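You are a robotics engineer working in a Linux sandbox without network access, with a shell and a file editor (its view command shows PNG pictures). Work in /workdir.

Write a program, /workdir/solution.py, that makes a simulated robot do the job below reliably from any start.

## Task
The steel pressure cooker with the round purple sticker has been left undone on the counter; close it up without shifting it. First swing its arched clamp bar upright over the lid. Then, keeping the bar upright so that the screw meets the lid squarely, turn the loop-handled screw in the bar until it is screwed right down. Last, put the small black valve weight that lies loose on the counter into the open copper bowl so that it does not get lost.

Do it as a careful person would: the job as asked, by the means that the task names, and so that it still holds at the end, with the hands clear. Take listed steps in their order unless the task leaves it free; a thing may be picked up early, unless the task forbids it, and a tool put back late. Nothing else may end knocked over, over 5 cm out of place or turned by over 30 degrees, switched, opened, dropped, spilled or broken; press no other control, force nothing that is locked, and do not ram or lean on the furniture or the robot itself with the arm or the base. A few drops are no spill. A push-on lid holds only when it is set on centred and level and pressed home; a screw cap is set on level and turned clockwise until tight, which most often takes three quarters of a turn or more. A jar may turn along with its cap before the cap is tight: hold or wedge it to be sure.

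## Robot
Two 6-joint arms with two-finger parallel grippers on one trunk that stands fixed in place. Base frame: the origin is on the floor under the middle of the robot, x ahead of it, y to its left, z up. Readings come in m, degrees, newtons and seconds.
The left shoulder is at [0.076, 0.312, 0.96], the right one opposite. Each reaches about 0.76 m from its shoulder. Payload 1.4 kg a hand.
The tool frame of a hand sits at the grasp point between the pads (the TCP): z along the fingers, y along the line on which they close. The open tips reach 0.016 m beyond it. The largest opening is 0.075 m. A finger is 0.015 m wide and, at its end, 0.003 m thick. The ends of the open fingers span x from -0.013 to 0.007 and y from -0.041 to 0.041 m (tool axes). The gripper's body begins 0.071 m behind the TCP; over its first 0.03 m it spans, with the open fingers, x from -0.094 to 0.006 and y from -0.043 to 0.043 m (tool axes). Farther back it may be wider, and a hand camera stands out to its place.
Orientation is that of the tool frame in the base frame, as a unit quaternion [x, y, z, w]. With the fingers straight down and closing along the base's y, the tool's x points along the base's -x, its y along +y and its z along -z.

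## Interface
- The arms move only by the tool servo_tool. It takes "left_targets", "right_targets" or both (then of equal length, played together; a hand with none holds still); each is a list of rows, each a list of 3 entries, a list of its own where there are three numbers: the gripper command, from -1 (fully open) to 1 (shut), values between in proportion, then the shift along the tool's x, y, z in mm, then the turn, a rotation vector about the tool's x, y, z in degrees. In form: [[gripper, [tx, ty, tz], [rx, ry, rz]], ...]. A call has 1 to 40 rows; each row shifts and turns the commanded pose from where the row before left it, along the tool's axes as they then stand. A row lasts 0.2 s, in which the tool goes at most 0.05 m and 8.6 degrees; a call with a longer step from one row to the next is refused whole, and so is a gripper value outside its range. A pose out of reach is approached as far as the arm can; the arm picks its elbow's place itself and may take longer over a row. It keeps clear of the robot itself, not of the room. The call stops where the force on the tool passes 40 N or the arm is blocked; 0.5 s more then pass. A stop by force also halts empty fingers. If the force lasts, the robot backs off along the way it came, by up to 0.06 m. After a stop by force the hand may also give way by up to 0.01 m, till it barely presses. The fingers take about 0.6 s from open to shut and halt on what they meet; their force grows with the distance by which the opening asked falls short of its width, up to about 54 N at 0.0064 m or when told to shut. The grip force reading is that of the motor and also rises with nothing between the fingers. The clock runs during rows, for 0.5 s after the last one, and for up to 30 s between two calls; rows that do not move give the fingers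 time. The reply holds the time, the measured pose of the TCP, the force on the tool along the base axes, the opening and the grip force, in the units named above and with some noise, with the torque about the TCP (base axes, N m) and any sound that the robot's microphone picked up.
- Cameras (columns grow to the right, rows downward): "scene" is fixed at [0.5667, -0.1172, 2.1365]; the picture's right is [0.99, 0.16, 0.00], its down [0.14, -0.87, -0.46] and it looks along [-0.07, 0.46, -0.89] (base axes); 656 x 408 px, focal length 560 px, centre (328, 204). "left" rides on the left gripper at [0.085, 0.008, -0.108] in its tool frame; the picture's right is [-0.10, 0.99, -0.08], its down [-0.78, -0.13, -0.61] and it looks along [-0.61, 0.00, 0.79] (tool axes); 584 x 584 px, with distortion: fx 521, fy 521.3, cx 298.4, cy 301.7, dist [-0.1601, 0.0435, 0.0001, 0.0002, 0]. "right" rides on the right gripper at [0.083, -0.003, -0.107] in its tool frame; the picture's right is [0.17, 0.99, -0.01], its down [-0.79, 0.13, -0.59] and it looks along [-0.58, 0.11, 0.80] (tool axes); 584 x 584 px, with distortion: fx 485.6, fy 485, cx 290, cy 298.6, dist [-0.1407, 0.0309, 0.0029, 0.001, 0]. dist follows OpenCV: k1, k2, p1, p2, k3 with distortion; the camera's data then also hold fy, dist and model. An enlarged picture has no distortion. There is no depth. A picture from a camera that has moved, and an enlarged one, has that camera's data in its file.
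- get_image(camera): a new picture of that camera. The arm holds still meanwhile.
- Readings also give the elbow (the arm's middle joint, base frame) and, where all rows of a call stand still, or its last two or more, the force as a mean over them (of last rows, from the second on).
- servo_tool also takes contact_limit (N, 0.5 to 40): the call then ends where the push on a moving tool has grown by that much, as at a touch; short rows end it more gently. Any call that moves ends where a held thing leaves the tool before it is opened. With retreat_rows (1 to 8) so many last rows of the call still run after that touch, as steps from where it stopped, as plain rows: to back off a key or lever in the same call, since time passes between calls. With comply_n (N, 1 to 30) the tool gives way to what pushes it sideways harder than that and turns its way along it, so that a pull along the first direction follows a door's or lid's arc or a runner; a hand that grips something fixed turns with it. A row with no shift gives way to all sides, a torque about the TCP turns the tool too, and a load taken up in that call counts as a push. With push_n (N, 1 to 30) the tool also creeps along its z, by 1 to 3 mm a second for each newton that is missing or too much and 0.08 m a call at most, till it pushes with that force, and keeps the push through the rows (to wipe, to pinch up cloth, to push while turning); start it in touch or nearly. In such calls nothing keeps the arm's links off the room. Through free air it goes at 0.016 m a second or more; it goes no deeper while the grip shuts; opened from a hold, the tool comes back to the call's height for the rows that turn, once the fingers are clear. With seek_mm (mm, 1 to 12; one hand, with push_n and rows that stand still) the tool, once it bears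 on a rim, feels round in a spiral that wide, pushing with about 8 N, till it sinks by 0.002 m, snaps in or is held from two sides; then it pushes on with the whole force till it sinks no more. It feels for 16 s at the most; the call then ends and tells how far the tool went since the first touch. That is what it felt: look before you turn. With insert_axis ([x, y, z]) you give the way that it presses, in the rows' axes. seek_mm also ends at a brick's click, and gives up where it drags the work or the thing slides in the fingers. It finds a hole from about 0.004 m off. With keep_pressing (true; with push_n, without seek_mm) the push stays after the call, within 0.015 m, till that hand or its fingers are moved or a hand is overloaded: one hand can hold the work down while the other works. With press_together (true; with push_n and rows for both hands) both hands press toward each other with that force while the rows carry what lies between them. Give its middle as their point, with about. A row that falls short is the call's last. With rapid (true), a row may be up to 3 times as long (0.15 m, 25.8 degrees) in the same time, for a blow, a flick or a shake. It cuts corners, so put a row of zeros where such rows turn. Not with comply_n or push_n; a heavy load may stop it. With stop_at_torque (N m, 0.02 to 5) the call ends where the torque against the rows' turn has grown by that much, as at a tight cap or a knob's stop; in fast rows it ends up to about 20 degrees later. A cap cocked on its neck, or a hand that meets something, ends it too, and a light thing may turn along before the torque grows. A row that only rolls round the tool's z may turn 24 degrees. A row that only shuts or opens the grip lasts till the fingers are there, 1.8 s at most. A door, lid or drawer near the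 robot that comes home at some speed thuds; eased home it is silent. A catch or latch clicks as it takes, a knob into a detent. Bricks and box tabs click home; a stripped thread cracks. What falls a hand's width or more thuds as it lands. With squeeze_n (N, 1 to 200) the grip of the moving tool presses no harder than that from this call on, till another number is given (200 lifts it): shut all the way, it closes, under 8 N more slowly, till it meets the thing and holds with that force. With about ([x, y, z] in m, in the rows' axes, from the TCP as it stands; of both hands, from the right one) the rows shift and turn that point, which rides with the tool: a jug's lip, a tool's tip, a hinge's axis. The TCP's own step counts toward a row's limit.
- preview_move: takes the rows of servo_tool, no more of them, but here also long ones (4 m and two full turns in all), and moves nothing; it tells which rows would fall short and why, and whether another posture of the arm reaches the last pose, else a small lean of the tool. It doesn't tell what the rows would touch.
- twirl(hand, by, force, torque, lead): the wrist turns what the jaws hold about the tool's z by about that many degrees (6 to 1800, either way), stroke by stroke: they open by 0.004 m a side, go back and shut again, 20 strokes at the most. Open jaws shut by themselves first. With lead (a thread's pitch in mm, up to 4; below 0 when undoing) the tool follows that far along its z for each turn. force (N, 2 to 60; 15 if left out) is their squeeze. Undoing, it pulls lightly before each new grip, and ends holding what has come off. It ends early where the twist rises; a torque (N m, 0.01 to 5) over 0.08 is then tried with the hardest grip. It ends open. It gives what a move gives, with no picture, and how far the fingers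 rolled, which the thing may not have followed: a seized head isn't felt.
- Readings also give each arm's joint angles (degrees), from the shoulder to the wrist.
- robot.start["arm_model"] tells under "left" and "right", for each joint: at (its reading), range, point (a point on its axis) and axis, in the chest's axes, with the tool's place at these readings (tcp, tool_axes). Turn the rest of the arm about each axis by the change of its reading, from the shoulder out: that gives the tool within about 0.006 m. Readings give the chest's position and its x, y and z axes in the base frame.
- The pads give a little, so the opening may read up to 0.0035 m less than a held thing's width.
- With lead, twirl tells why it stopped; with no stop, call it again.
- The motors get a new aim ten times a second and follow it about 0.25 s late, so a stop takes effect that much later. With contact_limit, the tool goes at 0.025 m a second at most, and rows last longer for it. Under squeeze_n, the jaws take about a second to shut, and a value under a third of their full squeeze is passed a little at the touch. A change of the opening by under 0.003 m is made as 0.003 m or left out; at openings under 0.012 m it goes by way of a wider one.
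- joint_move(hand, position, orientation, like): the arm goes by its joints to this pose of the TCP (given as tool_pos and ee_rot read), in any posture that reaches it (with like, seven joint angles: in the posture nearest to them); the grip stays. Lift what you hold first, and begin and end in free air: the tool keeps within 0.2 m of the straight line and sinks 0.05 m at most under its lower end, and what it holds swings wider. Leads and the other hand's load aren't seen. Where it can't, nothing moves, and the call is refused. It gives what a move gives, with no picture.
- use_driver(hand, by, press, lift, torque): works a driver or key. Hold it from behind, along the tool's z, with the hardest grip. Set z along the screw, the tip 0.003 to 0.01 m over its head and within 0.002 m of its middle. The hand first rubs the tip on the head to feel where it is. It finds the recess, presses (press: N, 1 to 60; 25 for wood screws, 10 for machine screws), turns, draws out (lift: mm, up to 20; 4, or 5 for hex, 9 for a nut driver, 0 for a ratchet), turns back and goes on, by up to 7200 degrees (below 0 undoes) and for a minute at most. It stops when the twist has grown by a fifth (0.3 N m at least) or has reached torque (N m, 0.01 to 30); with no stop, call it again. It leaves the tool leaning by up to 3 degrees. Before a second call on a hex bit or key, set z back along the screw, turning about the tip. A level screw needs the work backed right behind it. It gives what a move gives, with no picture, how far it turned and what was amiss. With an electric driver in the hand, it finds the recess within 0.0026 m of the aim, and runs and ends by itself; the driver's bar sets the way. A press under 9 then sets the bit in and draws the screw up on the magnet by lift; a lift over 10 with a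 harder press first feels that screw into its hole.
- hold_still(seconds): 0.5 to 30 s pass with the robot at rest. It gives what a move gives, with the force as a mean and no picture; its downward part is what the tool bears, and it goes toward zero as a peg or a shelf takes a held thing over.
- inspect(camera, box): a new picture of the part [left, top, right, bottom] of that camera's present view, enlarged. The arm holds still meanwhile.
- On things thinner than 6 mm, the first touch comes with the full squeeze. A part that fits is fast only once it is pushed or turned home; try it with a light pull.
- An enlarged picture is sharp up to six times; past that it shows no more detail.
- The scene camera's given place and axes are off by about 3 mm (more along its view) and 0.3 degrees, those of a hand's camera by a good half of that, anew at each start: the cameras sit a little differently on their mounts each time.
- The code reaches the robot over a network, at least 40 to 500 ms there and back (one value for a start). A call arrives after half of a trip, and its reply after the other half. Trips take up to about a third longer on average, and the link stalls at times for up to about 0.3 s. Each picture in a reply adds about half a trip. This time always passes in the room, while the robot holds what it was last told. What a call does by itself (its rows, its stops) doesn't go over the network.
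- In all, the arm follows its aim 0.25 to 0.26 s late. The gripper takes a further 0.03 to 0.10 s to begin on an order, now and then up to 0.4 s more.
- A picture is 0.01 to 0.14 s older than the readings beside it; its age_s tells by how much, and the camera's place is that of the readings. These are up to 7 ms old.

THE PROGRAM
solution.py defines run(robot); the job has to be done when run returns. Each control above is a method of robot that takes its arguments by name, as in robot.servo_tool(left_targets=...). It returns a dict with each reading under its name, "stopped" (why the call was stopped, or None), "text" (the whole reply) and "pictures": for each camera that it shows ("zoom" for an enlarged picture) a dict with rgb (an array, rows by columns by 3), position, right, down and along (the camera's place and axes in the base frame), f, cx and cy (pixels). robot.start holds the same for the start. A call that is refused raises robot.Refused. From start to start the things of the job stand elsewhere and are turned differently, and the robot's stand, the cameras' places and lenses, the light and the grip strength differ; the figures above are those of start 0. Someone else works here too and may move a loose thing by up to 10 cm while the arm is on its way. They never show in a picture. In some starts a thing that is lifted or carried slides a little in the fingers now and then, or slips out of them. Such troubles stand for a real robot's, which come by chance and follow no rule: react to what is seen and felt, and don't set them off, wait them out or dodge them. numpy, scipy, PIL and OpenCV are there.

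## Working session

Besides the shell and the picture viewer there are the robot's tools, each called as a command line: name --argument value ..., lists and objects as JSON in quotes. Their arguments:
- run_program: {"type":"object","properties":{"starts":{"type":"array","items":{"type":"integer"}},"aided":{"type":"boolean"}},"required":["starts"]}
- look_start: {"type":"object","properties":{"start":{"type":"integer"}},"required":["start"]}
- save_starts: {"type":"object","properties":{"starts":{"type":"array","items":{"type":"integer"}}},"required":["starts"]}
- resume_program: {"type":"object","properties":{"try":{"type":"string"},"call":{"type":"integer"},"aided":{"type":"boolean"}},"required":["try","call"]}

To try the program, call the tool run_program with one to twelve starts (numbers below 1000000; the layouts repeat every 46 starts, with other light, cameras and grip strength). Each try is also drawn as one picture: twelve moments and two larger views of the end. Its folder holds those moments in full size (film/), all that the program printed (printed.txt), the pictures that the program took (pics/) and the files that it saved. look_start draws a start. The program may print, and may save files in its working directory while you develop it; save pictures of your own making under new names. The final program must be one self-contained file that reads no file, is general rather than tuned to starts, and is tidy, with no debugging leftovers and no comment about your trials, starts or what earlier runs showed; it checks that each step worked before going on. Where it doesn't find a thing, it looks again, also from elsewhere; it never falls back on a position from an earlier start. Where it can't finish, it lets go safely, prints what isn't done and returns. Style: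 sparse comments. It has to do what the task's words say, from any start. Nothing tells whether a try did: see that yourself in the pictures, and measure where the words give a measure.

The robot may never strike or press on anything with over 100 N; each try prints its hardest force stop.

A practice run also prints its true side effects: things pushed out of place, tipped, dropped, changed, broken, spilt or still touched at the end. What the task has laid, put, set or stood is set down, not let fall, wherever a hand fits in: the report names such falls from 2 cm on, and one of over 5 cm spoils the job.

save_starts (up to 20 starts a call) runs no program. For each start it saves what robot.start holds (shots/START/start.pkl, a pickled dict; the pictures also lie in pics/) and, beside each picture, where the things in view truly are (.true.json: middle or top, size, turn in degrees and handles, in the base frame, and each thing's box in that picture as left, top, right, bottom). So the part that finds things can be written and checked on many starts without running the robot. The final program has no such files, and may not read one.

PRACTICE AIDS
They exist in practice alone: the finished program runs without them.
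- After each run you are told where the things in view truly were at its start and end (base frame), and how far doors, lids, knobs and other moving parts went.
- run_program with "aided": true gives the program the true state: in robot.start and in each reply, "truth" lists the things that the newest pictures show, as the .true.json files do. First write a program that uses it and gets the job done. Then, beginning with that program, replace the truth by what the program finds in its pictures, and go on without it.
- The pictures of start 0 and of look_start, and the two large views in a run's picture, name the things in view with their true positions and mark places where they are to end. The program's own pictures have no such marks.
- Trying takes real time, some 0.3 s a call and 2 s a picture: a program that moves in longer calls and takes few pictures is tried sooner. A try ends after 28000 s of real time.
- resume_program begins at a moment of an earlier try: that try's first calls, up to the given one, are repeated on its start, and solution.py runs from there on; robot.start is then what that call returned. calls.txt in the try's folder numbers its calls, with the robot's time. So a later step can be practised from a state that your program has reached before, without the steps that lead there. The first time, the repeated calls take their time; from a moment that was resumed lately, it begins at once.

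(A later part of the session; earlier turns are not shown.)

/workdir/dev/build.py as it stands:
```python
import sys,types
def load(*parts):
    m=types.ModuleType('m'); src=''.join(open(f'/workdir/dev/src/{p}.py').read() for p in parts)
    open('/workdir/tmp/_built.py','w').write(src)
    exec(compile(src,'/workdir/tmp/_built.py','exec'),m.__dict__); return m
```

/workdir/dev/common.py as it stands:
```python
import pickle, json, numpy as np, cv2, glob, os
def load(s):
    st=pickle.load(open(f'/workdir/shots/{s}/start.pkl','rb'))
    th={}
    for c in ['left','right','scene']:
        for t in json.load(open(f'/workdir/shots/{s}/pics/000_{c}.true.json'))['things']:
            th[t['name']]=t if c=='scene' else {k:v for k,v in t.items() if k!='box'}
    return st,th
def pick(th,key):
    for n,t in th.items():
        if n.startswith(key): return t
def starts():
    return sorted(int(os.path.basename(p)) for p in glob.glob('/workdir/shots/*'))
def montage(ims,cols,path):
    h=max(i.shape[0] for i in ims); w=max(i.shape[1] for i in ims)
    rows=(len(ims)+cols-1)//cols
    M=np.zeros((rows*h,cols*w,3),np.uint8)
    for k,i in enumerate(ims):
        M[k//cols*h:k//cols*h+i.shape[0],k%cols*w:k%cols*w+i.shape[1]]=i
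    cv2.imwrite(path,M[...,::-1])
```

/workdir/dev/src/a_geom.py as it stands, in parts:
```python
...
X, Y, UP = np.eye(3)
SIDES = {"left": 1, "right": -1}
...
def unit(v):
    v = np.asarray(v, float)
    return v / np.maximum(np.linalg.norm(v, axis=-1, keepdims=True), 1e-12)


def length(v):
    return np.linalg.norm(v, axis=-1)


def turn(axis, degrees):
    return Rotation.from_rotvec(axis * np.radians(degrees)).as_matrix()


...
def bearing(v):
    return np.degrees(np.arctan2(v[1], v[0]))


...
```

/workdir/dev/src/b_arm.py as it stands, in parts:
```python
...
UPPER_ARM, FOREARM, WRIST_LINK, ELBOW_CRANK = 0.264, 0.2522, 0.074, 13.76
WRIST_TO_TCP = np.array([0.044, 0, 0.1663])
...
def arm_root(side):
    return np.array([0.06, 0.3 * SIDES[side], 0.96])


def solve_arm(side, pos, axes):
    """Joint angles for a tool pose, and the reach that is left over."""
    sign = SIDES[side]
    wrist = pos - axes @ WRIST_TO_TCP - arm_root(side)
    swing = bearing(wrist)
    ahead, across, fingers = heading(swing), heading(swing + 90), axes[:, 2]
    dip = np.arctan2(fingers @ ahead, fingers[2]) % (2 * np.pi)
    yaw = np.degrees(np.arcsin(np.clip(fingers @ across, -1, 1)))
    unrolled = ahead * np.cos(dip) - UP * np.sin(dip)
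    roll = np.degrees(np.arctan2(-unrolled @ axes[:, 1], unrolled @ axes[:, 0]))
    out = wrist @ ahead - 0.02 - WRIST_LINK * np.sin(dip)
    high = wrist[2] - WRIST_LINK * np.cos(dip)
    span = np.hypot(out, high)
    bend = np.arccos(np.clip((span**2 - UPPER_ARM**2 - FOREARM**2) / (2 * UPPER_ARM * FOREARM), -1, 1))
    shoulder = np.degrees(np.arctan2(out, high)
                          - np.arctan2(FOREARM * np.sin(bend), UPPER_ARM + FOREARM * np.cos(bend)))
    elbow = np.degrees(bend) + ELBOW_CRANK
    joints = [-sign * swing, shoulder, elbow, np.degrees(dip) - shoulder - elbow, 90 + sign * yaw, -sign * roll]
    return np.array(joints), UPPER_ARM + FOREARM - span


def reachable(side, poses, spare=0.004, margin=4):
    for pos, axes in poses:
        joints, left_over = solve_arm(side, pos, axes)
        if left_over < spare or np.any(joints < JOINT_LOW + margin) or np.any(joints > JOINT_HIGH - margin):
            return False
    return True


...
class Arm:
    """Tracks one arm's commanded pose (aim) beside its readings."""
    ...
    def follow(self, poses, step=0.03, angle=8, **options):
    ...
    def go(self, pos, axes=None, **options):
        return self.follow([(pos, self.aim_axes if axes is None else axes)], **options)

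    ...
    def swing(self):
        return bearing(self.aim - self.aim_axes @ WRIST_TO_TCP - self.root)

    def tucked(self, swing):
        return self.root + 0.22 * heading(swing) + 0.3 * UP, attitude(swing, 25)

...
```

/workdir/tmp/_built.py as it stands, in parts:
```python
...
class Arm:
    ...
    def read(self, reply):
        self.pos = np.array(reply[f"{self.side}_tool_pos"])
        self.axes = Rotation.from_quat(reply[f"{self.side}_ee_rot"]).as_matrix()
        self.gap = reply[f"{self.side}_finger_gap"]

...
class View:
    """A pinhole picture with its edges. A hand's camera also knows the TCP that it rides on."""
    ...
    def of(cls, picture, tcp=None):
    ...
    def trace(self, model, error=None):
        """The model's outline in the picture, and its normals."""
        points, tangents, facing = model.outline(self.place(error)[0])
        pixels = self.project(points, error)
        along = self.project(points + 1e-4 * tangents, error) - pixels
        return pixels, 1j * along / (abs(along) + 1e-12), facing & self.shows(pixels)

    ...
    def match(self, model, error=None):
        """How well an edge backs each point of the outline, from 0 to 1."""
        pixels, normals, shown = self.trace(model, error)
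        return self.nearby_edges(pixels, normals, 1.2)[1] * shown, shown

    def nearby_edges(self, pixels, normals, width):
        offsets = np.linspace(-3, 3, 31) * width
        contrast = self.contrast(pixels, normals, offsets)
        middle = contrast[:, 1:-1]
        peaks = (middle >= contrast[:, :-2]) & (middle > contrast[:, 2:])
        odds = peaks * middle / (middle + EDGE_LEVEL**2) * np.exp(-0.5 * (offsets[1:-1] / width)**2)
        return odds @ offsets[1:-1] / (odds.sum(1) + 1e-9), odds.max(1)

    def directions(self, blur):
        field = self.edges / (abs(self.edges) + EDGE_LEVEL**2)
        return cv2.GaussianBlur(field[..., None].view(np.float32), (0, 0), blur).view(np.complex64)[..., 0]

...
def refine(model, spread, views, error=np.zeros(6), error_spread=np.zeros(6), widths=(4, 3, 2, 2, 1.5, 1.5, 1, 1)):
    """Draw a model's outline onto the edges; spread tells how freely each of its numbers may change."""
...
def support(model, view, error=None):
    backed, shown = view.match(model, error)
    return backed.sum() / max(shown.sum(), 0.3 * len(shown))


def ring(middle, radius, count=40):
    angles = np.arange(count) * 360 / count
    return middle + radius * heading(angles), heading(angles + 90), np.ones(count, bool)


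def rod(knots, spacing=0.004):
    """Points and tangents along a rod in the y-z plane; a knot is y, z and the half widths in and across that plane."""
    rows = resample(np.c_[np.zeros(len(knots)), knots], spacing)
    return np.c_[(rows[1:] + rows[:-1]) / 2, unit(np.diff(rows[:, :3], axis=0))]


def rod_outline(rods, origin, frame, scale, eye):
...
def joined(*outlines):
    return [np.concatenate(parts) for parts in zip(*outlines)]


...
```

View /workdir/tmp/a.png

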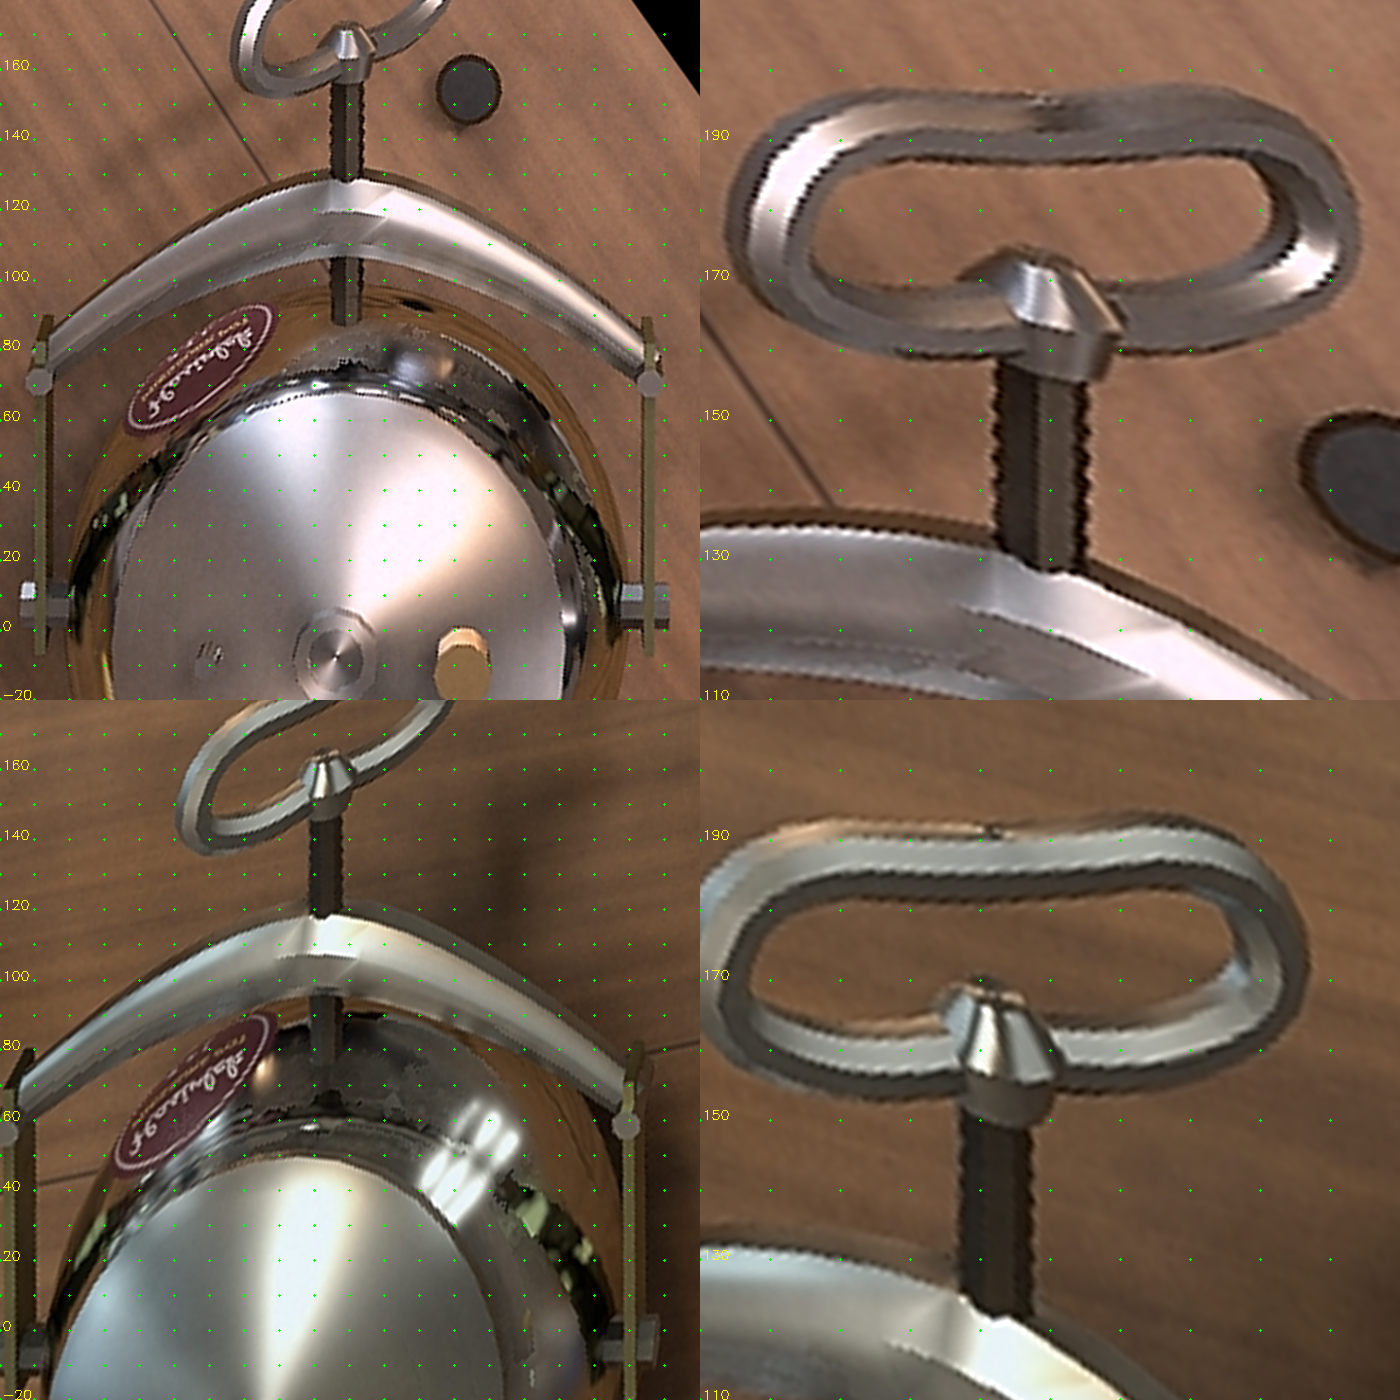

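```bash
cd /workdir/dev; cat > src/d_model.py <<'E'
# ---------------------------------------------------------------- the cooker's shape
# Lengths are in m at scale 1, from the middle of the hinge, with the screw right down.

BAR = [(0, 0.1115, 0.0125, 0.011), (0.02, 0.108, 0.0115, 0.009), (0.04, 0.0985, 0.01, 0.008),
       (0.06, 0.086, 0.0085, 0.007), (0.082, 0.071, 0.0055, 0.005)]
STRAP = [(0.0875, -0.012, 0.0018, 0.008), (0.0875, 0.081, 0.0018, 0.008)]
LOOP = [(0.009, 0.1433), (0.018, 0.1437), (0.031, 0.147), (0.039, 0.154), (0.04, 0.161), (0.036, 0.169),
        (0.025, 0.173), (0.012, 0.172), (0, 0.171)]
SIZES = [0.0047, 0.0047, 0.0045, 0.0062, 0.0635, 0.047, 0.0115, 0.07]
LOOP_HEIGHT, BOSS_HEIGHT, HINGE_HEIGHT = 0.158, 0.143, 0.092


def mirrored(rods):
    return np.r_[rods, rods * [1, -1, 1, 1, 1, 1, -1, 1]]


def shape():
    global YOKE_RODS, SCREW_RODS
    YOKE_RODS = mirrored(np.r_[rod(BAR)[1:], rod(STRAP, 0.006)])
    SCREW_RODS = np.r_[mirrored(rod([(y, z, SIZES[0], SIZES[1]) for y, z in LOOP], 0.0028)),
                       rod([(0, 0.136, SIZES[3], SIZES[3]), (0, 0.1401, SIZES[3] + 0.001, SIZES[3] + 0.001)], 0.002)]
shape()


class Cooker(NamedTuple):
    """The bar tilts toward yaw; the loop is turned anticlockwise from the bar and lifted by the thread."""
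    x: float
    y: float
    z: float
    scale: float
    yaw: float
    tilt: float
    loop: float
    lift: float

    @property
    def hinge(self):
        return np.array(self[:3])

    @property
    def counter(self):
        return self.z - HINGE_HEIGHT * self.scale

    def frame(self, tilt):
        return turn(UP, self.yaw) @ turn(Y, tilt)

    def point(self, height, tilt=0):
        return self.hinge + self.scale * height * self.frame(tilt)[:, 2]

    def outline(self, eye):
        frame = self.frame(self.tilt)
        heights = np.r_[np.linspace(0.126, 0.133 + self.lift, 8), np.linspace(0.083, 0.097, 5)]
        spindle = np.array([(0, 0, z, SIZES[2], SIZES[2], 0, 0, 1) for z in heights])
        rim, tangents, _ = ring(self.point(SIZES[5]), SIZES[4] * self.scale, 70)
        facing = np.sum(unit(eye - rim) * (UP + 0.5 * np.cross(tangents, UP)), axis=1) > 0
        return joined(
            rod_outline(SCREW_RODS, self.point(self.lift, self.tilt), frame @ turn(UP, self.loop), self.scale, eye),
            rod_outline(np.r_[spindle, YOKE_RODS], self.hinge, frame, self.scale, eye),
            (rim, tangents, facing), ring(self.point(SIZES[7]), SIZES[6] * self.scale, 14))


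E
python3 - <<'E'
s=open('src/a_geom.py').read()
s=s.replace("return Rotation.from_rotvec(axis * np.radians(degrees)).as_matrix()","return cv2.Rodrigues(axis * np.radians(degrees))[0]")
open('src/a_geom.py','w').write(s)
E
cat > vis.py <<'E'
import numpy as np,cv2,pickle,glob
np.set_printoptions(precision=4,suppress=True,linewidth=160)
def true_cooker(m,th):
    y,sc=th['yoke'],th['clamp screw']
    piv=np.array(y['pivot']); lift=0.0141*sc['now']/1023
    S=m.length(np.array(sc['centre'])-piv)/(0.1574+lift)
    return m.Cooker(*piv,S,m.bearing(y['axis'])-90,y['now'],(10+sc['now'])%180,lift)
def draw(m,V,model,err=None,k=1,im=None):
    im=cv2.resize(V.rgb,None,fx=k,fy=k,interpolation=cv2.INTER_CUBIC if k>1 else cv2.INTER_AREA) if im is None else im
    p,n,sh=V.trace(model,err); b=V.match(model,err)[0]
    for q,t,w in zip(p[sh],n[sh]*1j,b[sh]):
        a=((q+.5+.5j)*k-.5-.5j)
        cv2.line(im,*[(int(z.real*16),int(z.imag*16)) for z in (a-t*1.2,a+t*1.2)],(0,255,0) if w>0.3 else (255,0,0),1,cv2.LINE_AA,4)
    return im
E
cat > t5.py <<'E'
import build,time
from vis import *
from common import montage
m=build.load('a_geom','b_arm','c_view','d_model')
def shift_search(V,c,err,R,field):
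    p,n,sh=V.trace(c,err); p=p/2; H,W=field.shape
    F=np.pad(field,R+40); acc=np.zeros((2*R+1,2*R+1),np.float32)
    for q,t in zip(p,n):
        u,v=int(round(q.real))+40,int(round(q.imag))+40
        if 0<=u<W+80 and 0<=v<H+80: acc+=(F[v:v+2*R+1,u:u+2*R+1]*np.conj(t)**2).real
    i,j=np.unravel_index(acc.argmax(),acc.shape); return acc.max(),2*(j-R+1j*(i-R))
out=[];ims=[]
for s in (9,14,15,44):
    D=pickle.load(open(f'../runs/012_start{s}/data.pkl','rb')); seen=set()
    for d in D:
        if d['tag'] not in('cooker','turn','pre','mid'): continue
        key=(d['tag'],d['name'],round(d['truth']['clamp screw']['now']/20),round(d['truth']['yoke']['now']/8))
        if key in seen: continue
        seen.add(key)
        hand=d['name']!='zoom'; t=time.time()
        V=m.View.of(d['cam'],np.array(d['reading'][d['name']+'_tool_pos']) if hand else None); c0=true_cooker(m,d['truth'])
        field=V.directions(1.5)[::2,::2]; depth=(c0.point(0.14,c0.tilt)-V.eye)@V.axes[:,2]
        res=[]
        if hand:
            H=[]
            for rot in (-5,-2.5,0,2.5,5):
              for dz in (-.01,0,.01):
                e=np.r_[V.axes[:,2]*dz,V.axes[:,2]*rot]; sc,sh=shift_search(V,c0,e,30,field)
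                e[:3]-=V.axes@[sh.real,sh.imag,0]*depth/V.focal; H.append((sc,e))
            for sc,e in sorted(H,key=lambda h:-h[0])[:4]:
                c,e=m.refine(c0,[0,0,0,0,0,0,3,0],[V],e,np.r_[[.008]*3,[3]*3]); res.append((m.support(c,V,e),c,e))
        else:
            sc,sh=shift_search(V,c0,None,15,field); p=c0.hinge+V.axes@[sh.real,sh.imag,0]*depth/V.focal
            c,e=m.refine(c0._replace(x=p[0],y=p[1],z=p[2]),[.01,.01,0,.02,2,0,3,0],[V]); res.append((m.support(c,V,e),c,e))
        q,c,e=max(res,key=lambda r:r[0]); out.append((s,d['tag'],V,c0,c,e))
        print(s,d['tag'],d['name'],'%.2f %.1fs'%(q,time.time()-t),np.array(c)-c0 if not hand else e)
        if len(out)%3==0: ims.append(draw(m,V,c,e,0.8))
pickle.dump([(s,t,V.__dict__,tuple(a),tuple(b),e) for s,t,V,a,b,e in out],open('../tmp/fits.pkl','wb'))
montage(ims,3,'../tmp/a.png')
E
python3 t5.py
```

```text
9 cooker zoom 0.53 0.1s [-0.0034  0.0062  0.0034  0.0041  0.1764  0.     -1.2915  0.    ]
9 pre left 0.22 0.4s [ 0.0084  0.0077  0.0002 -0.5238  0.5078 -0.0561]
9 mid left 0.22 0.5s [ 0.0166  0.0141  0.0363  2.5827 -2.8337 -2.2198]
14 cooker zoom 0.54 0.1s [-0.0022  0.0038  0.0011 -0.0023  0.5193  0.     -0.3577  0.    ]
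14 pre right 0.45 0.3s [ 0.0084  0.0019 -0.003  -1.5632  0.3859 -0.6414]
14 mid right 0.49 0.3s [ 0.0028  0.0017 -0.0038 -0.7822  1.2401 -0.7473]
14 turn left 0.48 0.4s [-0.0169 -0.0012  0.0103 -1.3308 -0.8177 -0.1848]
14 turn zoom 0.60 0.1s [-0.0012  0.0041  0.0012 -0.0145  0.5635  0.     -1.8517  0.    ]
14 turn left 0.52 0.4s [-0.014  -0.0028  0.0083 -1.1006 -0.7876 -0.1071]
14 turn zoom 0.52 0.1s [-0.0013  0.0042  0.0012 -0.0101  0.5673  0.     -1.1127  0.    ]
14 turn left 0.45 0.3s [-0.0146 -0.0029  0.0091 -1.5539 -0.6121  0.2374]
14 turn zoom 0.48 0.1s [-0.0016  0.0041  0.0012 -0.0116  0.3468  0.     -1.3094  0.    ]
14 turn left 0.43 0.4s [-0.0136 -0.0029  0.0082 -1.6806 -0.782   0.3765]
14 turn zoom 0.43 0.1s [-0.0014  0.0041  0.0012 -0.012   0.553   0.     -1.4525  0.    ]
14 turn left 0.10 0.3s [-0.0125  0.0026  0.0003 -5.4439 -1.7049 -1.1354]
14 turn zoom 0.50 0.1s [-0.004   0.0033  0.0014 -0.0012  0.1109  0.     -1.5598  0.    ]
15 cooker zoom 0.50 0.1s [ 0.0008 -0.0038 -0.0008  0.0001 -0.4825  0.     -1.5742  0.    ]
15 pre left 0.38 0.4s [-0.0125 -0.0056  0.0147 -0.6662  0.7886 -1.4042]
15 mid left 0.37 0.4s [-0.0118 -0.0046  0.0119 -1.0128  0.0635 -0.4918]
15 turn left 0.52 0.3s [-0.0148 -0.0005  0.0109 -1.5305 -2.9177 -0.8699]
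15 turn zoom 0.44 0.1s [ 0.0029 -0.0022 -0.0003 -0.0108 -0.4412  0.     -1.6241  0.    ]
15 turn left 0.51 0.4s [-0.0138 -0.0015  0.0109 -1.6125 -3.2575  0.2345]
15 turn zoom 0.48 0.1s [ 0.0029 -0.0023 -0.0003 -0.0123 -0.3542  0.     -1.8045  0.    ]
15 turn left 0.46 0.4s [-0.0149 -0.0033  0.0133 -1.8727 -1.7772  0.2402]
15 turn zoom 0.42 0.1s [ 0.0028 -0.0027 -0.0003 -0.0157 -0.2055  0.     -1.6924  0.    ]
44 cooker zoom 0.58 0.1s [-0.0034  0.0068  0.     -0.009   0.352   0.     -0.7161  0.    ]
44 pre left 0.32 0.4s [ 0.0091 -0.0015 -0.0247  3.7695  2.1706  2.3704]
44 mid left 0.32 0.4s [ 0.0084 -0.0002 -0.0278  1.1065  1.4662  1.555 ]
```

View /workdir/tmp/a.png

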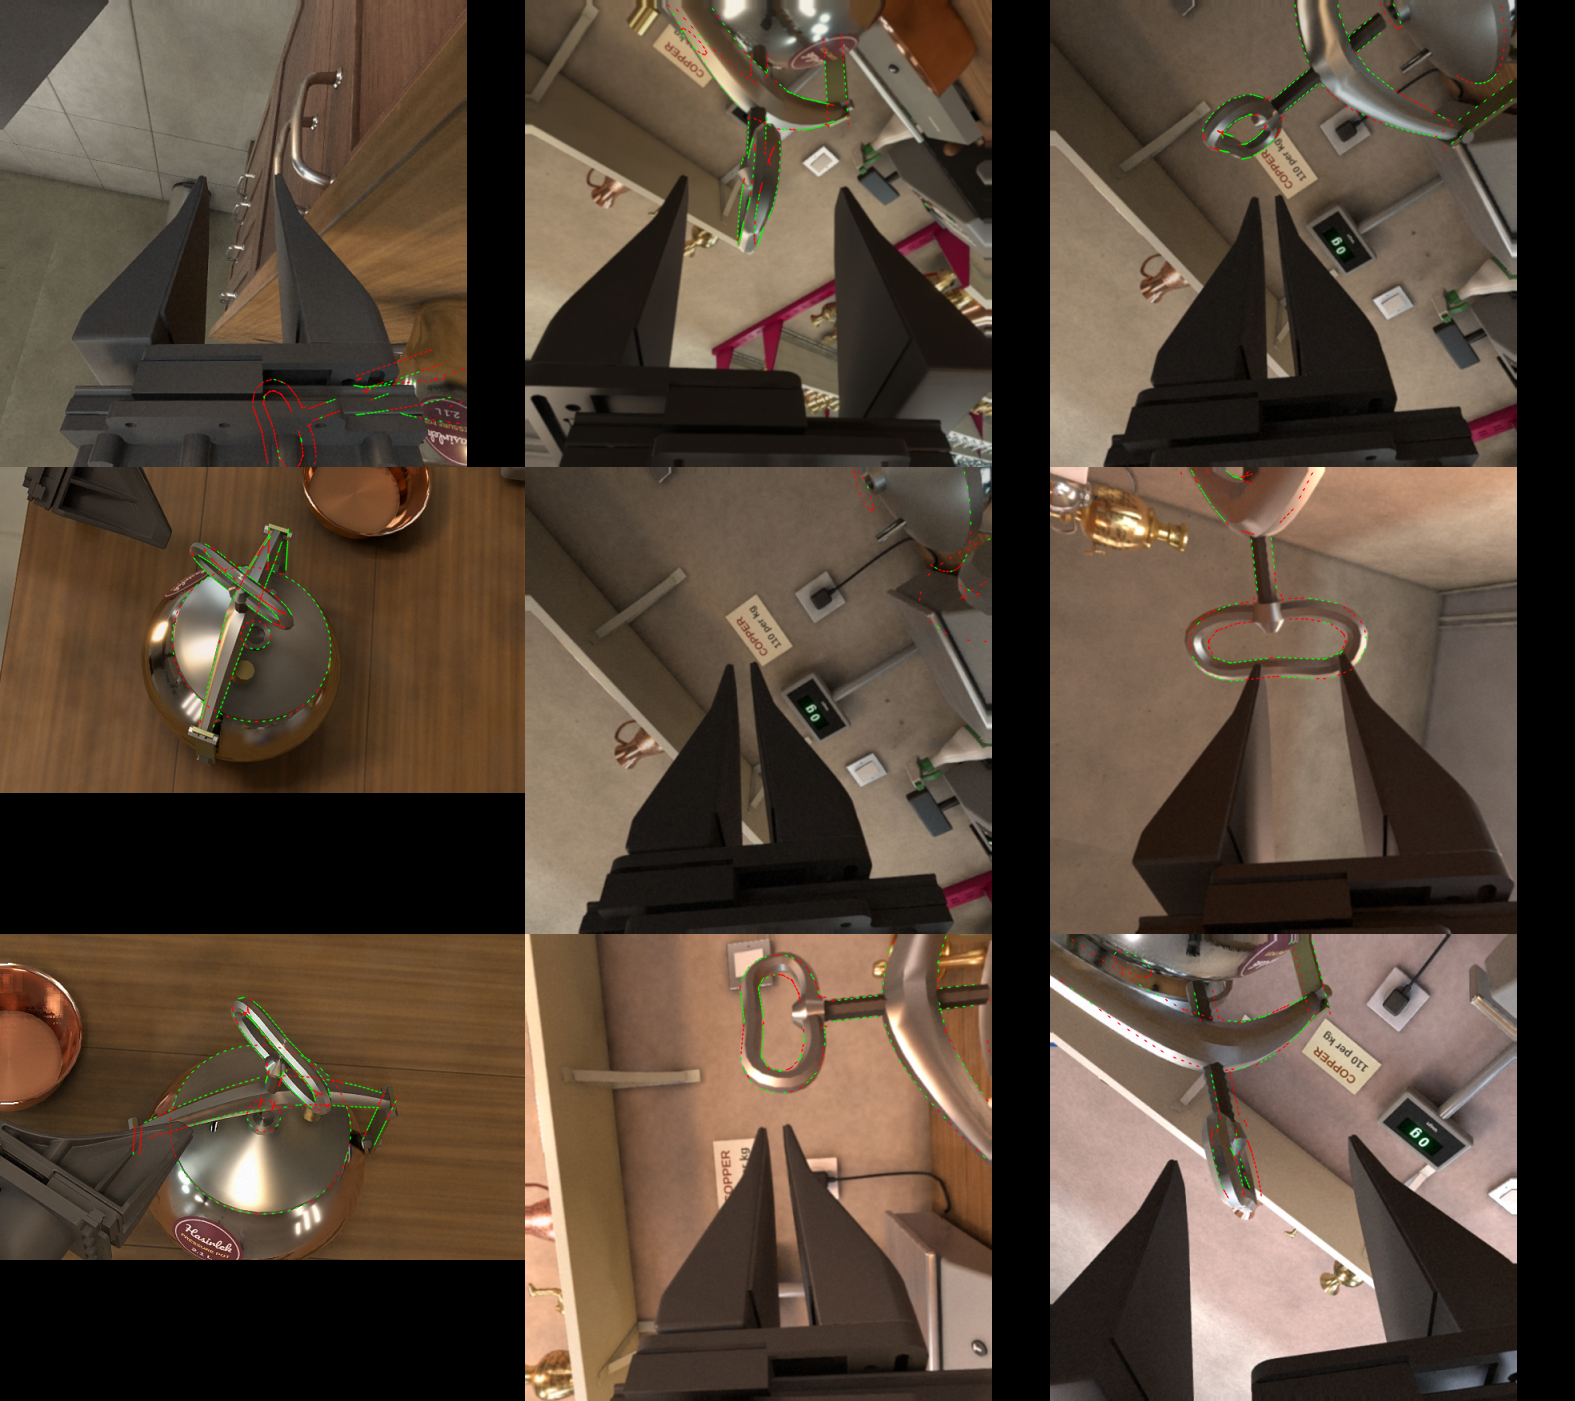

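```bash
cd /workdir/dev; cat > calib.py <<'E'
import build,time,sys
from vis import *
from common import montage
m=build.load('a_geom','b_arm','c_view','d_model')
def calibrate(items,widths=(2.5,2,2,1.5,1.5,1.2,1,1,1)):
    # items: [V,c,e,spread(14)]
    sh0=np.r_[np.ravel(m.BAR),np.ravel(m.STRAP),np.ravel(m.LOOP),m.SIZES]
    nb,ns,nl=len(m.BAR),len(m.STRAP),len(m.LOOP)
    sp=np.r_[[0,1,1,1]*nb,[1,0,.5,1]*ns,[0,1]+[.6,.6]*(nl-2)+[0,1],[1]*len(m.SIZES)]*0.002
    steps=np.diag(sp)[sp>0]
    def setshape(v):
        m.BAR=v[:4*nb].reshape(-1,4); m.STRAP=v[4*nb:4*(nb+ns)].reshape(-1,4); m.LOOP=v[4*(nb+ns):4*(nb+ns)+2*nl].reshape(-1,2); m.SIZES=v[4*(nb+ns)+2*nl:]; m.shape()
    ch=np.zeros(len(steps)); vs=[np.diag(it[3])[it[3]>0] for it in items]; chs=[np.zeros(len(v)) for v in vs]
    first=[np.r_[it[1],it[2]] for it in items]
    sp_=lambda v:(m.Cooker(*v[:8]),v[8:])
    for w in widths:
        N=len(steps)+sum(map(len,vs)); A=np.eye(N); b=-np.r_[ch,np.concatenate(chs)]; o=len(steps)
        sh=sh0+ch@steps; setshape(sh); vals=[f+c@v for f,c,v in zip(first,chs,vs)]
        base=[it[0].trace(*sp_(v)) for it,v in zip(items,vals)]; J=[[] for _ in items]
        for st in steps:
            setshape(sh+0.002*st)
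            for k,(it,v) in enumerate(zip(items,vals)):
                p=it[0].trace(*sp_(v))[0]
                J[k].append(((p-base[k][0])*base[k][1].conj()).real*500 if len(p)==len(base[k][0]) else 0*base[k][0].real)
        setshape(sh)
        for k,(it,v) in enumerate(zip(items,vals)):
            p,n,shown=base[k]; g,t=it[0].nearby_edges(p,n,w)
            S=np.array(J[k]+[((it[0].trace(*sp_(v+0.01*st))[0]-p)*n.conj()).real*100 for st in vs[k]])
            idx=np.r_[np.arange(len(steps)),o+np.arange(len(vs[k]))]; o+=len(vs[k]); W=S*t*shown/(3*w)**2
            A[np.ix_(idx,idx)]+=W@S.T; b[idx]+=W@g
        d=np.linalg.solve(A,b); ch=ch+d[:len(steps)]; o=len(steps)
        for k in range(len(items)): chs[k]=chs[k]+d[o:o+len(vs[k])]; o+=len(vs[k])
        setshape(sh0+ch@steps); res=[sp_(f+c@v) for f,c,v in zip(first,chs,vs)]
        print(w,'%.3f'%np.mean([m.support(c,it[0],e) for it,(c,e) in zip(items,res)]),end='; ')
    print()
    for k in ('BAR','STRAP','LOOP'): print(k,'=',[tuple(r) for r in np.round(getattr(m,k),4).tolist()])
    print('SIZES =',np.round(m.SIZES,4).tolist())
    return res
if __name__=='__main__':
    items=[];names=[]
    for s,t,Vd,a,b,e in pickle.load(open('../tmp/fits.pkl','rb')):
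        V=m.View.__new__(m.View); V.__dict__=Vd; c=m.Cooker(*b)
        if m.support(c,V,e)<0.35: continue
        hand=V.tcp is not None
        if not hand: c=c._replace(scale=a[3])
        items.append([V,c,e,np.r_[[0,0,0,0,0,0,3,0],[.008]*3,[3]*3] if hand else np.r_[[.01,.01,.003,0,2,0,3,0],[0]*6]]); names.append((s,t,a))
    res=calibrate(items); ims=[]
    for (s,t,a),it,(c,e) in zip(names,items,res):
        print(s,t,'%.2f'%m.support(c,it[0],e),e if it[0].tcp is not None else np.array(c)-a,'%.1f'%(c.loop-a[6]))
    for k in (3,4,15,17): ims.append(draw(m,items[k][0],*res[k],1.5)[:560])
    montage(ims,2,'../tmp/a.png')
E
python3 calib.py
```

```text
2.5 0.496; 2 0.511; 2 0.521; 1.5 0.535; 1.5 0.545; 1.2 0.557; 1 0.565; 1 0.573; 1 0.578; 
BAR = [(0.0, 0.1136, 0.012, 0.0106), (0.02, 0.1091, 0.0111, 0.0096), (0.04, 0.1002, 0.0093, 0.0084), (0.06, 0.0888, 0.0075, 0.0065), (0.082, 0.0728, 0.0061, 0.0052)]
STRAP = [(0.0859, -0.012, 0.0015, 0.0079), (0.0869, 0.081, 0.0019, 0.0078)]
LOOP = [(0.009, 0.1439), (0.0184, 0.1435), (0.032, 0.146), (0.0406, 0.1531), (0.0406, 0.161), (0.0356, 0.1689), (0.0248, 0.173), (0.012, 0.1721), (0.0, 0.1717)]
SIZES = [0.0045, 0.0045, 0.0045, 0.0042, 0.0619, 0.0521, 0.0109, 0.0713]
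9 cooker 0.65 [-0.0027  0.0045  0.005   0.     -0.406   0.     -1.8074  0.    ] -1.8
14 cooker 0.70 [-0.0018  0.0038  0.0008  0.      0.5173  0.     -1.982   0.    ] -2.0
14 pre 0.44 [ 0.0087  0.0014 -0.0031 -1.782  -0.1081  0.0722] 1.6
14 mid 0.50 [ 0.0043  0.003  -0.0026 -0.744   1.2339 -0.424 ] -1.5
14 turn 0.62 [-0.0134 -0.0034  0.0093 -0.9545 -1.9181  0.8072] -1.4
14 turn 0.65 [-0.0018  0.0028  0.0018  0.      0.5542  0.     -1.9247  0.    ] -1.9
14 turn 0.63 [-0.012  -0.0041  0.0079 -0.9928 -1.9309  0.7754] -1.3
14 turn 0.60 [-0.0017  0.0034  0.0018  0.      0.4455  0.     -1.232   0.    ] -1.2
14 turn 0.68 [-0.0119 -0.0044  0.0091 -0.8987 -1.5222  0.8048] -2.8
14 turn 0.56 [-0.0018  0.0031  0.0018  0.      0.3539  0.     -1.7566  0.    ] -1.8
14 turn 0.66 [-0.0109 -0.0043  0.0085 -1.0299 -1.6046  0.9777] -2.3
14 turn 0.49 [-0.0017  0.0032  0.0015  0.      0.3123  0.     -1.6506  0.    ] -1.7
14 turn 0.59 [-0.0025  0.0034  0.0011  0.      0.2899  0.     -1.6986  0.    ] -1.7
15 cooker 0.64 [-0.0002 -0.0039  0.      0.     -0.1331  0.     -2.4131  0.    ] -2.4
15 pre 0.43 [-0.0117 -0.0026  0.0136  0.1119 -0.0688 -3.3771] -2.0
15 mid 0.37 [-0.0111 -0.0057  0.0135 -1.2868  0.4865 -0.8894] -0.1
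15 turn 0.69 [-0.0125  0.0011  0.0112 -1.5286 -3.028  -0.7068] 1.0
15 turn 0.47 [ 0.0022 -0.003  -0.0004  0.     -0.4482  0.     -1.95    0.    ] -1.9
15 turn 0.60 [-0.0129 -0.      0.0124 -1.8606 -2.65   -0.1482] 1.4
15 turn 0.52 [ 0.0019 -0.0033 -0.0012  0.      0.0058  0.     -2.3629  0.    ] -2.4
15 turn 0.66 [-0.0129 -0.0002  0.0121 -1.802  -2.6078 -0.2706] -0.0
15 turn 0.45 [ 0.0009 -0.0036  0.      0.     -0.0148  0.     -1.9257  0.    ] -1.9
44 cooker 0.68 [-0.0027  0.006  -0.0028  0.      0.3015  0.     -2.0774  0.    ] -2.1
```

View /workdir/tmp/a.png

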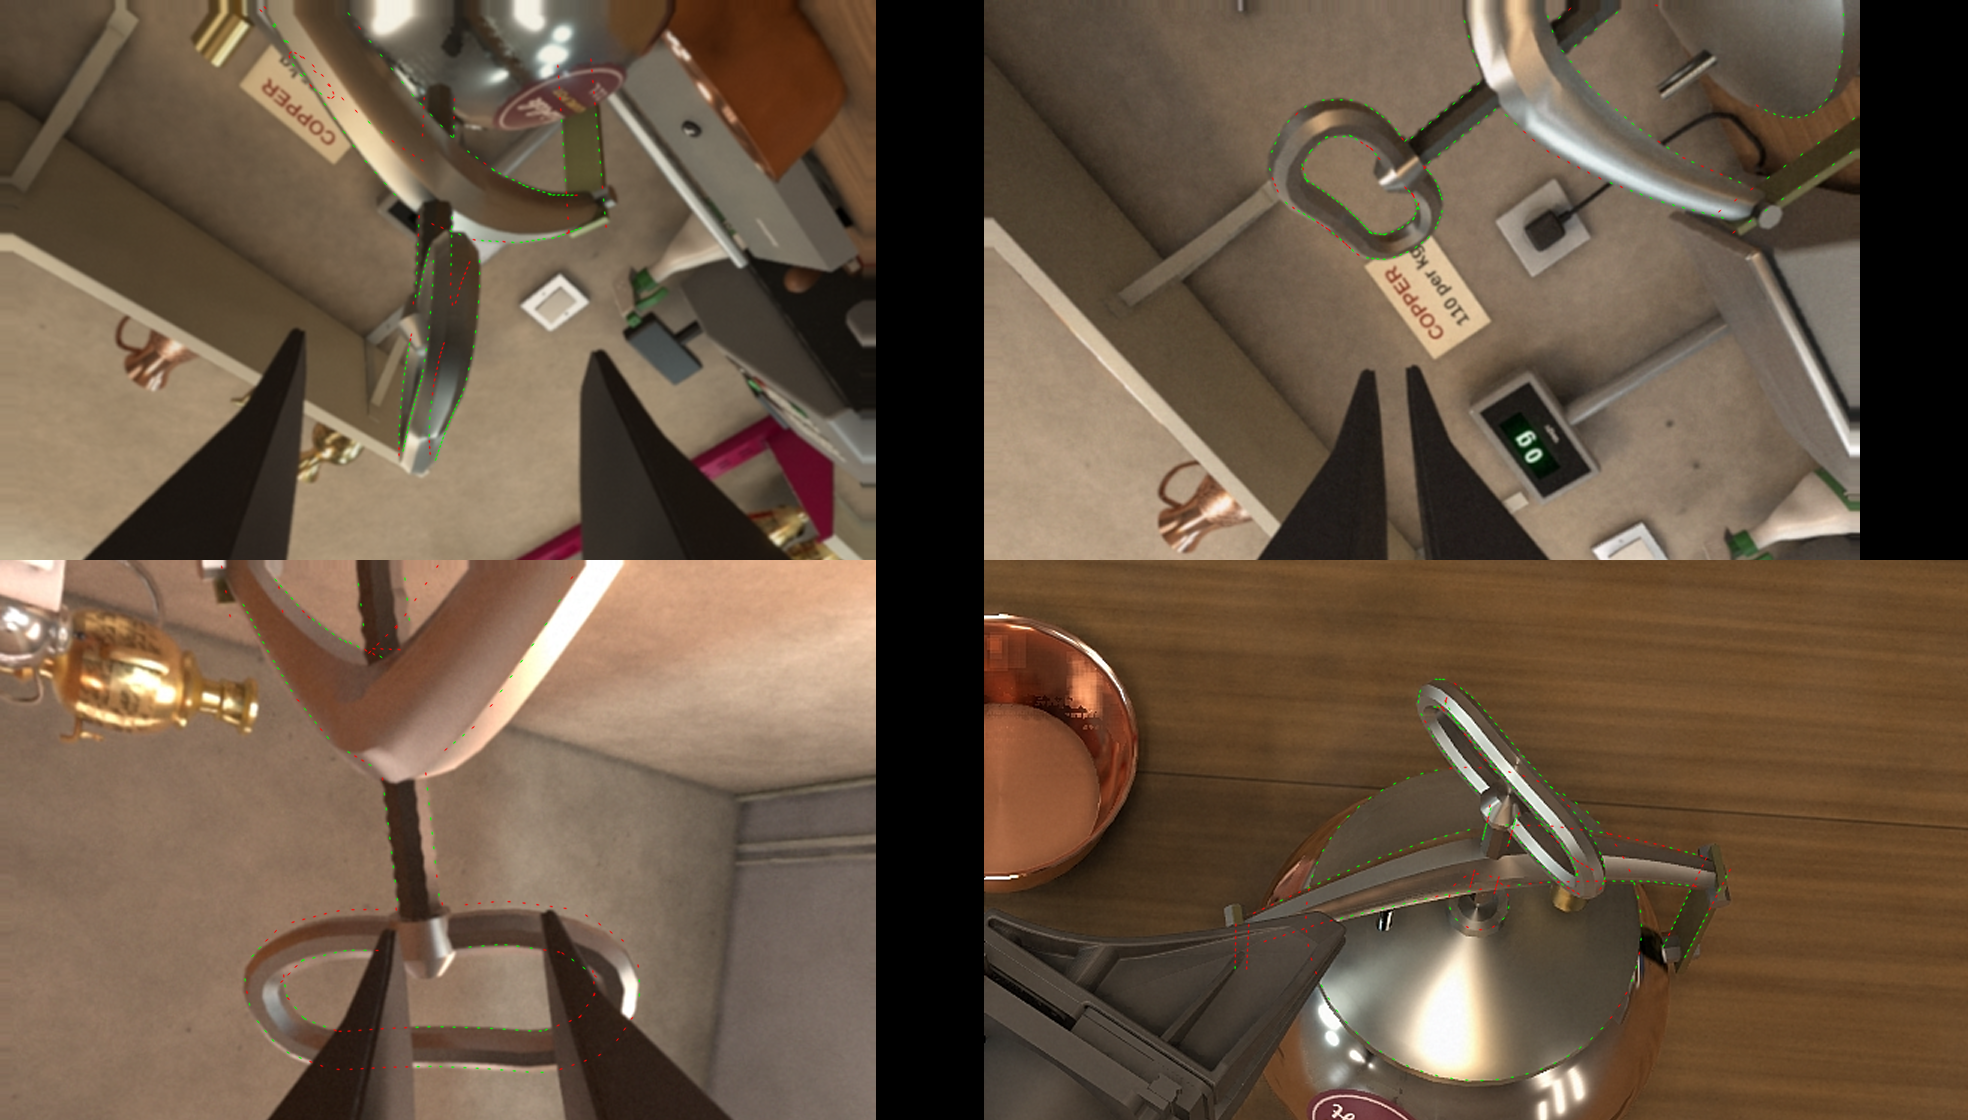

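```bash
cd /workdir/dev; python3 - <<'E'
s=open('src/d_model.py').read()
a=s.index('BAR = '); b=s.index('LOOP_HEIGHT,')
s=s[:a]+'''BAR = [(0, 0.1136, 0.012, 0.0106), (0.02, 0.1091, 0.0111, 0.0096), (0.04, 0.1002, 0.0093, 0.0084),
       (0.06, 0.0888, 0.0075, 0.0065), (0.082, 0.0728, 0.0061, 0.0052)]
STRAP = [(0.0862, -0.012, 0.0017, 0.0078), (0.0867, 0.081, 0.0017, 0.0078)]
LOOP = [(0.009, 0.1436), (0.0184, 0.1435), (0.032, 0.146), (0.0406, 0.1531), (0.0406, 0.161), (0.0356, 0.1689),
        (0.0248, 0.173), (0.012, 0.1721), (0, 0.1717)]
SIZES = [0.0045, 0.0045, 0.0045, 0.0042, 0.0619, 0.0521, 0.0109, 0.0713]
'''+s[b:]
s=s.replace('''np.r_[mirrored(rod([(y, z, SIZES[0], SIZES[1]) for y, z in LOOP], 0.0028)),
                       rod([(0, 0.136, SIZES[3], SIZES[3]), (0, 0.1401, SIZES[3] + 0.001, SIZES[3] + 0.001)], 0.002)]''','mirrored(rod([(y, z, SIZES[0], SIZES[1]) for y, z in LOOP], 0.0028))').replace('0.126, 0.133 + self.lift, 8','0.127, 0.136 + self.lift, 9')
open('src/d_model.py','w').write(s)
s=open('src/b_arm.py').read()
s=s.replace("(2 * UPPER_ARM * FOREARM), -1, 1))","(2 * UPPER_ARM * FOREARM), -1, 0.99))")
s=s.replace('''def reachable(''','''def place_arm(side, joints):
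    """The tool pose at these joint angles, and the arm's corners from the shoulder to the wrist."""
    sign = SIDES[side]
    plane, dip = turn(UP, -sign * joints[0]), sum(joints[1:4])
    links = (UPPER_ARM, joints[1]), (FOREARM, joints[1] + joints[2] - ELBOW_CRANK), (WRIST_LINK, dip)
    corners = arm_root(side) + np.cumsum([0.02 * X] + [size * turn(Y, a)[:, 2] for size, a in links], 0) @ plane.T
    axes = plane @ turn(Y, dip) @ turn(X, sign * (90 - joints[4])) @ turn(UP, -sign * joints[5])
    return (corners[-1] + axes @ WRIST_TO_TCP, axes), corners


def reachable(''')
open('src/b_arm.py','w').write(s)
E
sed -i 's/(10+sc/(8+sc/' vis.py
cat > e4.py <<'E'
import pickle
def run(robot):
    rng=np.random.default_rng(0); log=[]
    A=Arm(robot,'left'); last={}
    def read(r,old=A.read): last['r']=r; old(r)
    A.read=read
    print([j['range'] for j in robot.start['arm_model']['left']['joints']] if 'joints' in robot.start['arm_model']['left'] else '')
    def move(q1,**k):
        q0=solve_arm('left',A.aim,A.aim_axes)[0]; n=int(abs(q1-q0).max()/4)+2
        A.follow([place_arm('left',q)[0] for q in np.linspace(q0,q1,n)[1:]],**k)
        log.append((q1,solve_arm('left',A.pos,A.axes)[0],last['r']['left_joint angles'],A.aim,A.pos))
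        if 'short' in last['r']['text']: print(q1,last['r']['text'][:300])
    sw=A.swing()
    move(solve_arm('left',*A.tucked(sw))[0])
    for base in ([-sw,-45,110,50,90,0],[-sw,5,50,30,90,60],[-sw,10,26,30,90,90]):
        q=np.array(base,float); move(q)
        for i in range(22):
            q=np.array(base)+np.clip(q-base+rng.choice([-1,1],6)*rng.choice([0.5,1,2.5],6),-4,4); move(q,step=0.007)
    pickle.dump(log,open('log.pkl','wb'))
    p0=A.aim; A.go(A.aim+0.03*unit(A.aim-A.root),step=0.005); print(last['r']['stopped'],last['r']['text'][:420],A.pos-p0)
    A.go(p0,step=0.005); print(A.pos-p0)
E
cat src/a_geom.py src/b_arm.py e4.py > ../solution.py
```

```text
(no output)
```

run_program --starts '[9,15]' --aided true

```text
start 9: the program ran to its end; ended at 94 s after 72 calls; force stops 0; side effects: none; picture: runs/013_start9/film.png
truly, at the start (base frame, m): yoke of the sixth steel pressure cooker from the l middle [0.464, 0.336, 1.052], turned to 70.0 degrees (shut 0.0, open 70.0); clamp screw of the sixth steel pressure cooker fro middle [0.413, 0.276, 1.081], turned to 1023.1 degrees (shut 0.0, open 1080.0); pressure cooker valve weight middle [0.332, 0.531, 0.934], turned 168.0 degrees; copper weighing bowl middle [0.406, 0.758, 0.95], turned -81.0 degrees; clamp spindle of the sixth steel pressure cooker f middle [0.446, 0.315, 1.062], slid to 0.0147 (shut 0.0, open 0.017); steel pressure cooker middle [0.522, 0.403, 0.997], turned -41.0 degrees; pressure cooker lid middle [0.522, 0.403, 1.09], turned -41.0 degrees
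truly, at the end (base frame, m): yoke of the sixth steel pressure cooker from the l middle [0.464, 0.336, 1.052], turned to 70.0 degrees (shut 0.0, open 70.0); clamp screw of the sixth steel pressure cooker fro middle [0.413, 0.276, 1.081], turned to 1023.1 degrees (shut 0.0, open 1080.0); pressure cooker valve weight middle [0.332, 0.531, 0.934], turned 168.0 degrees; copper weighing bowl middle [0.406, 0.758, 0.95], turned -81.0 degrees; pressure cooker lid middle [0.522, 0.403, 1.09], turned -41.0 degrees
truly, parts that move: yoke of the sixth steel pressure cooker from the l turns from 0 (shut) to 70 (open) degrees: 70 at the start, 70 to 70 on the way, 70 at the end; clamp screw of the sixth steel pressure cooker fro turns from 0 (shut) to 1080 (open) degrees: 1023.1 at the start, 1023.1 to 1023.1 on the way, 1023.1 at the end; clamp spindle of the sixth steel pressure cooker f slides from 0 (shut) to 17 (open) mm: 14.7 at the start, 14.7 to 14.7 on the way, 14.7 at the end

None time: 92.2
left_tool_pos: [0.4191, 0.4942, 1.5338]
left_ee_rot: [-0.515, 0.254, -0.385, 0.722]
left_contact_force: [-0.6, 0.6, 0.1]
left_torque: [-0.02, 0.01, -0.04]
left_finger_gap: 0.075
left_gripper_force: 0.0
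left_joint angles: [-33.9, 16.2, 0.0, 17.5, 36.4, 91.6, 91.2]
left_elbow: [0.1379, 0.3521, 1.2141]
left hand out of reach, approached as far as the arm can: row 2 (row 2: the arm is stretched; short by 0.006 [-1.70066565e-04  2.13015644e-05  2.72013397e-03]
[-0.01037007 -0.0057787  -0.02557987]

start 15: the program ran to its end; ended at 114 s after 72 calls; force stops 0; side effects: none; picture: runs/013_start15/film.png
truly, at the start (base frame, m): yoke of the sixth steel pressure cooker from the l middle [0.665, 0.251, 1.107], turned to 70.0 degrees (shut 0.0, open 70.0); clamp screw of the sixth steel pressure cooker fro middle [0.62, 0.183, 1.137], turned to 1023.1 degrees (shut 0.0, open 1080.0); pressure cooker valve weight middle [0.506, 0.424, 0.985], turned 149.0 degrees; copper weighing bowl middle [0.643, 0.548, 1.001], turned 156.0 degrees; left stock cupboard door middle [0.439, 0.35, 0.557], turned to 0.0 degrees (shut 0.0, open 108.0); clamp spindle of the sixth steel pressure cooker f middle [0.649, 0.227, 1.117], slid to 0.0152 (shut 0.0, open 0.018)
truly, at the end (base frame, m): yoke of the sixth steel pressure cooker from the l middle [0.665, 0.251, 1.107], turned to 70.0 degrees (shut 0.0, open 70.0); clamp screw of the sixth steel pressure cooker fro middle [0.62, 0.183, 1.137], turned to 1023.1 degrees (shut 0.0, open 1080.0); pressure cooker valve weight middle [0.506, 0.424, 0.985], turned 149.0 degrees; copper weighing bowl middle [0.643, 0.548, 1.001], turned 156.0 degrees
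truly, parts that move: yoke of the sixth steel pressure cooker from the l turns from 0 (shut) to 70 (open) degrees: 70 at the start, 70 to 70 on the way, 70 at the end; clamp screw of the sixth steel pressure cooker fro turns from 0 (shut) to 1080 (open) degrees: 1023.1 at the start, 1023.1 to 1023.1 on the way, 1023.1 at the end; left stock cupboard door turns from 0 (shut) to 108 (open) degrees: 0 at the start, 0 to 0 on the way, 0 at the end; clamp spindle of the sixth steel pressure cooker f slides from 0 (shut) to 18 (open) mm: 15.2 at the start, 15.2 to 15.2 on the way, 15.2 at the end

None time: 112.1
left_tool_pos: [0.4486, 0.1689, 1.5308]
left_ee_rot: [0.374, -0.441, 0.639, -0.507]
left_contact_force: [2.2, 1.3, 2.6]
left_torque: [0.04, 0.06, -0.05]
left_finger_gap: 0.0749
left_gripper_force: 0.0
left_joint angles: [13.3, 14.6, 0.0, 21.0, 34.9, 92.0, 91.2]
left_elbow: [0.144, 0.2799, 1.2151]
left hand out of reach, approached as far as the arm can: row 1 (row 1: the arm is stretched; short by 0.004 m [ 1.79921024e-03 -8.28381641e-05 -2.79866031e-04]
[-0.01270079  0.00371716 -0.02687987]
```

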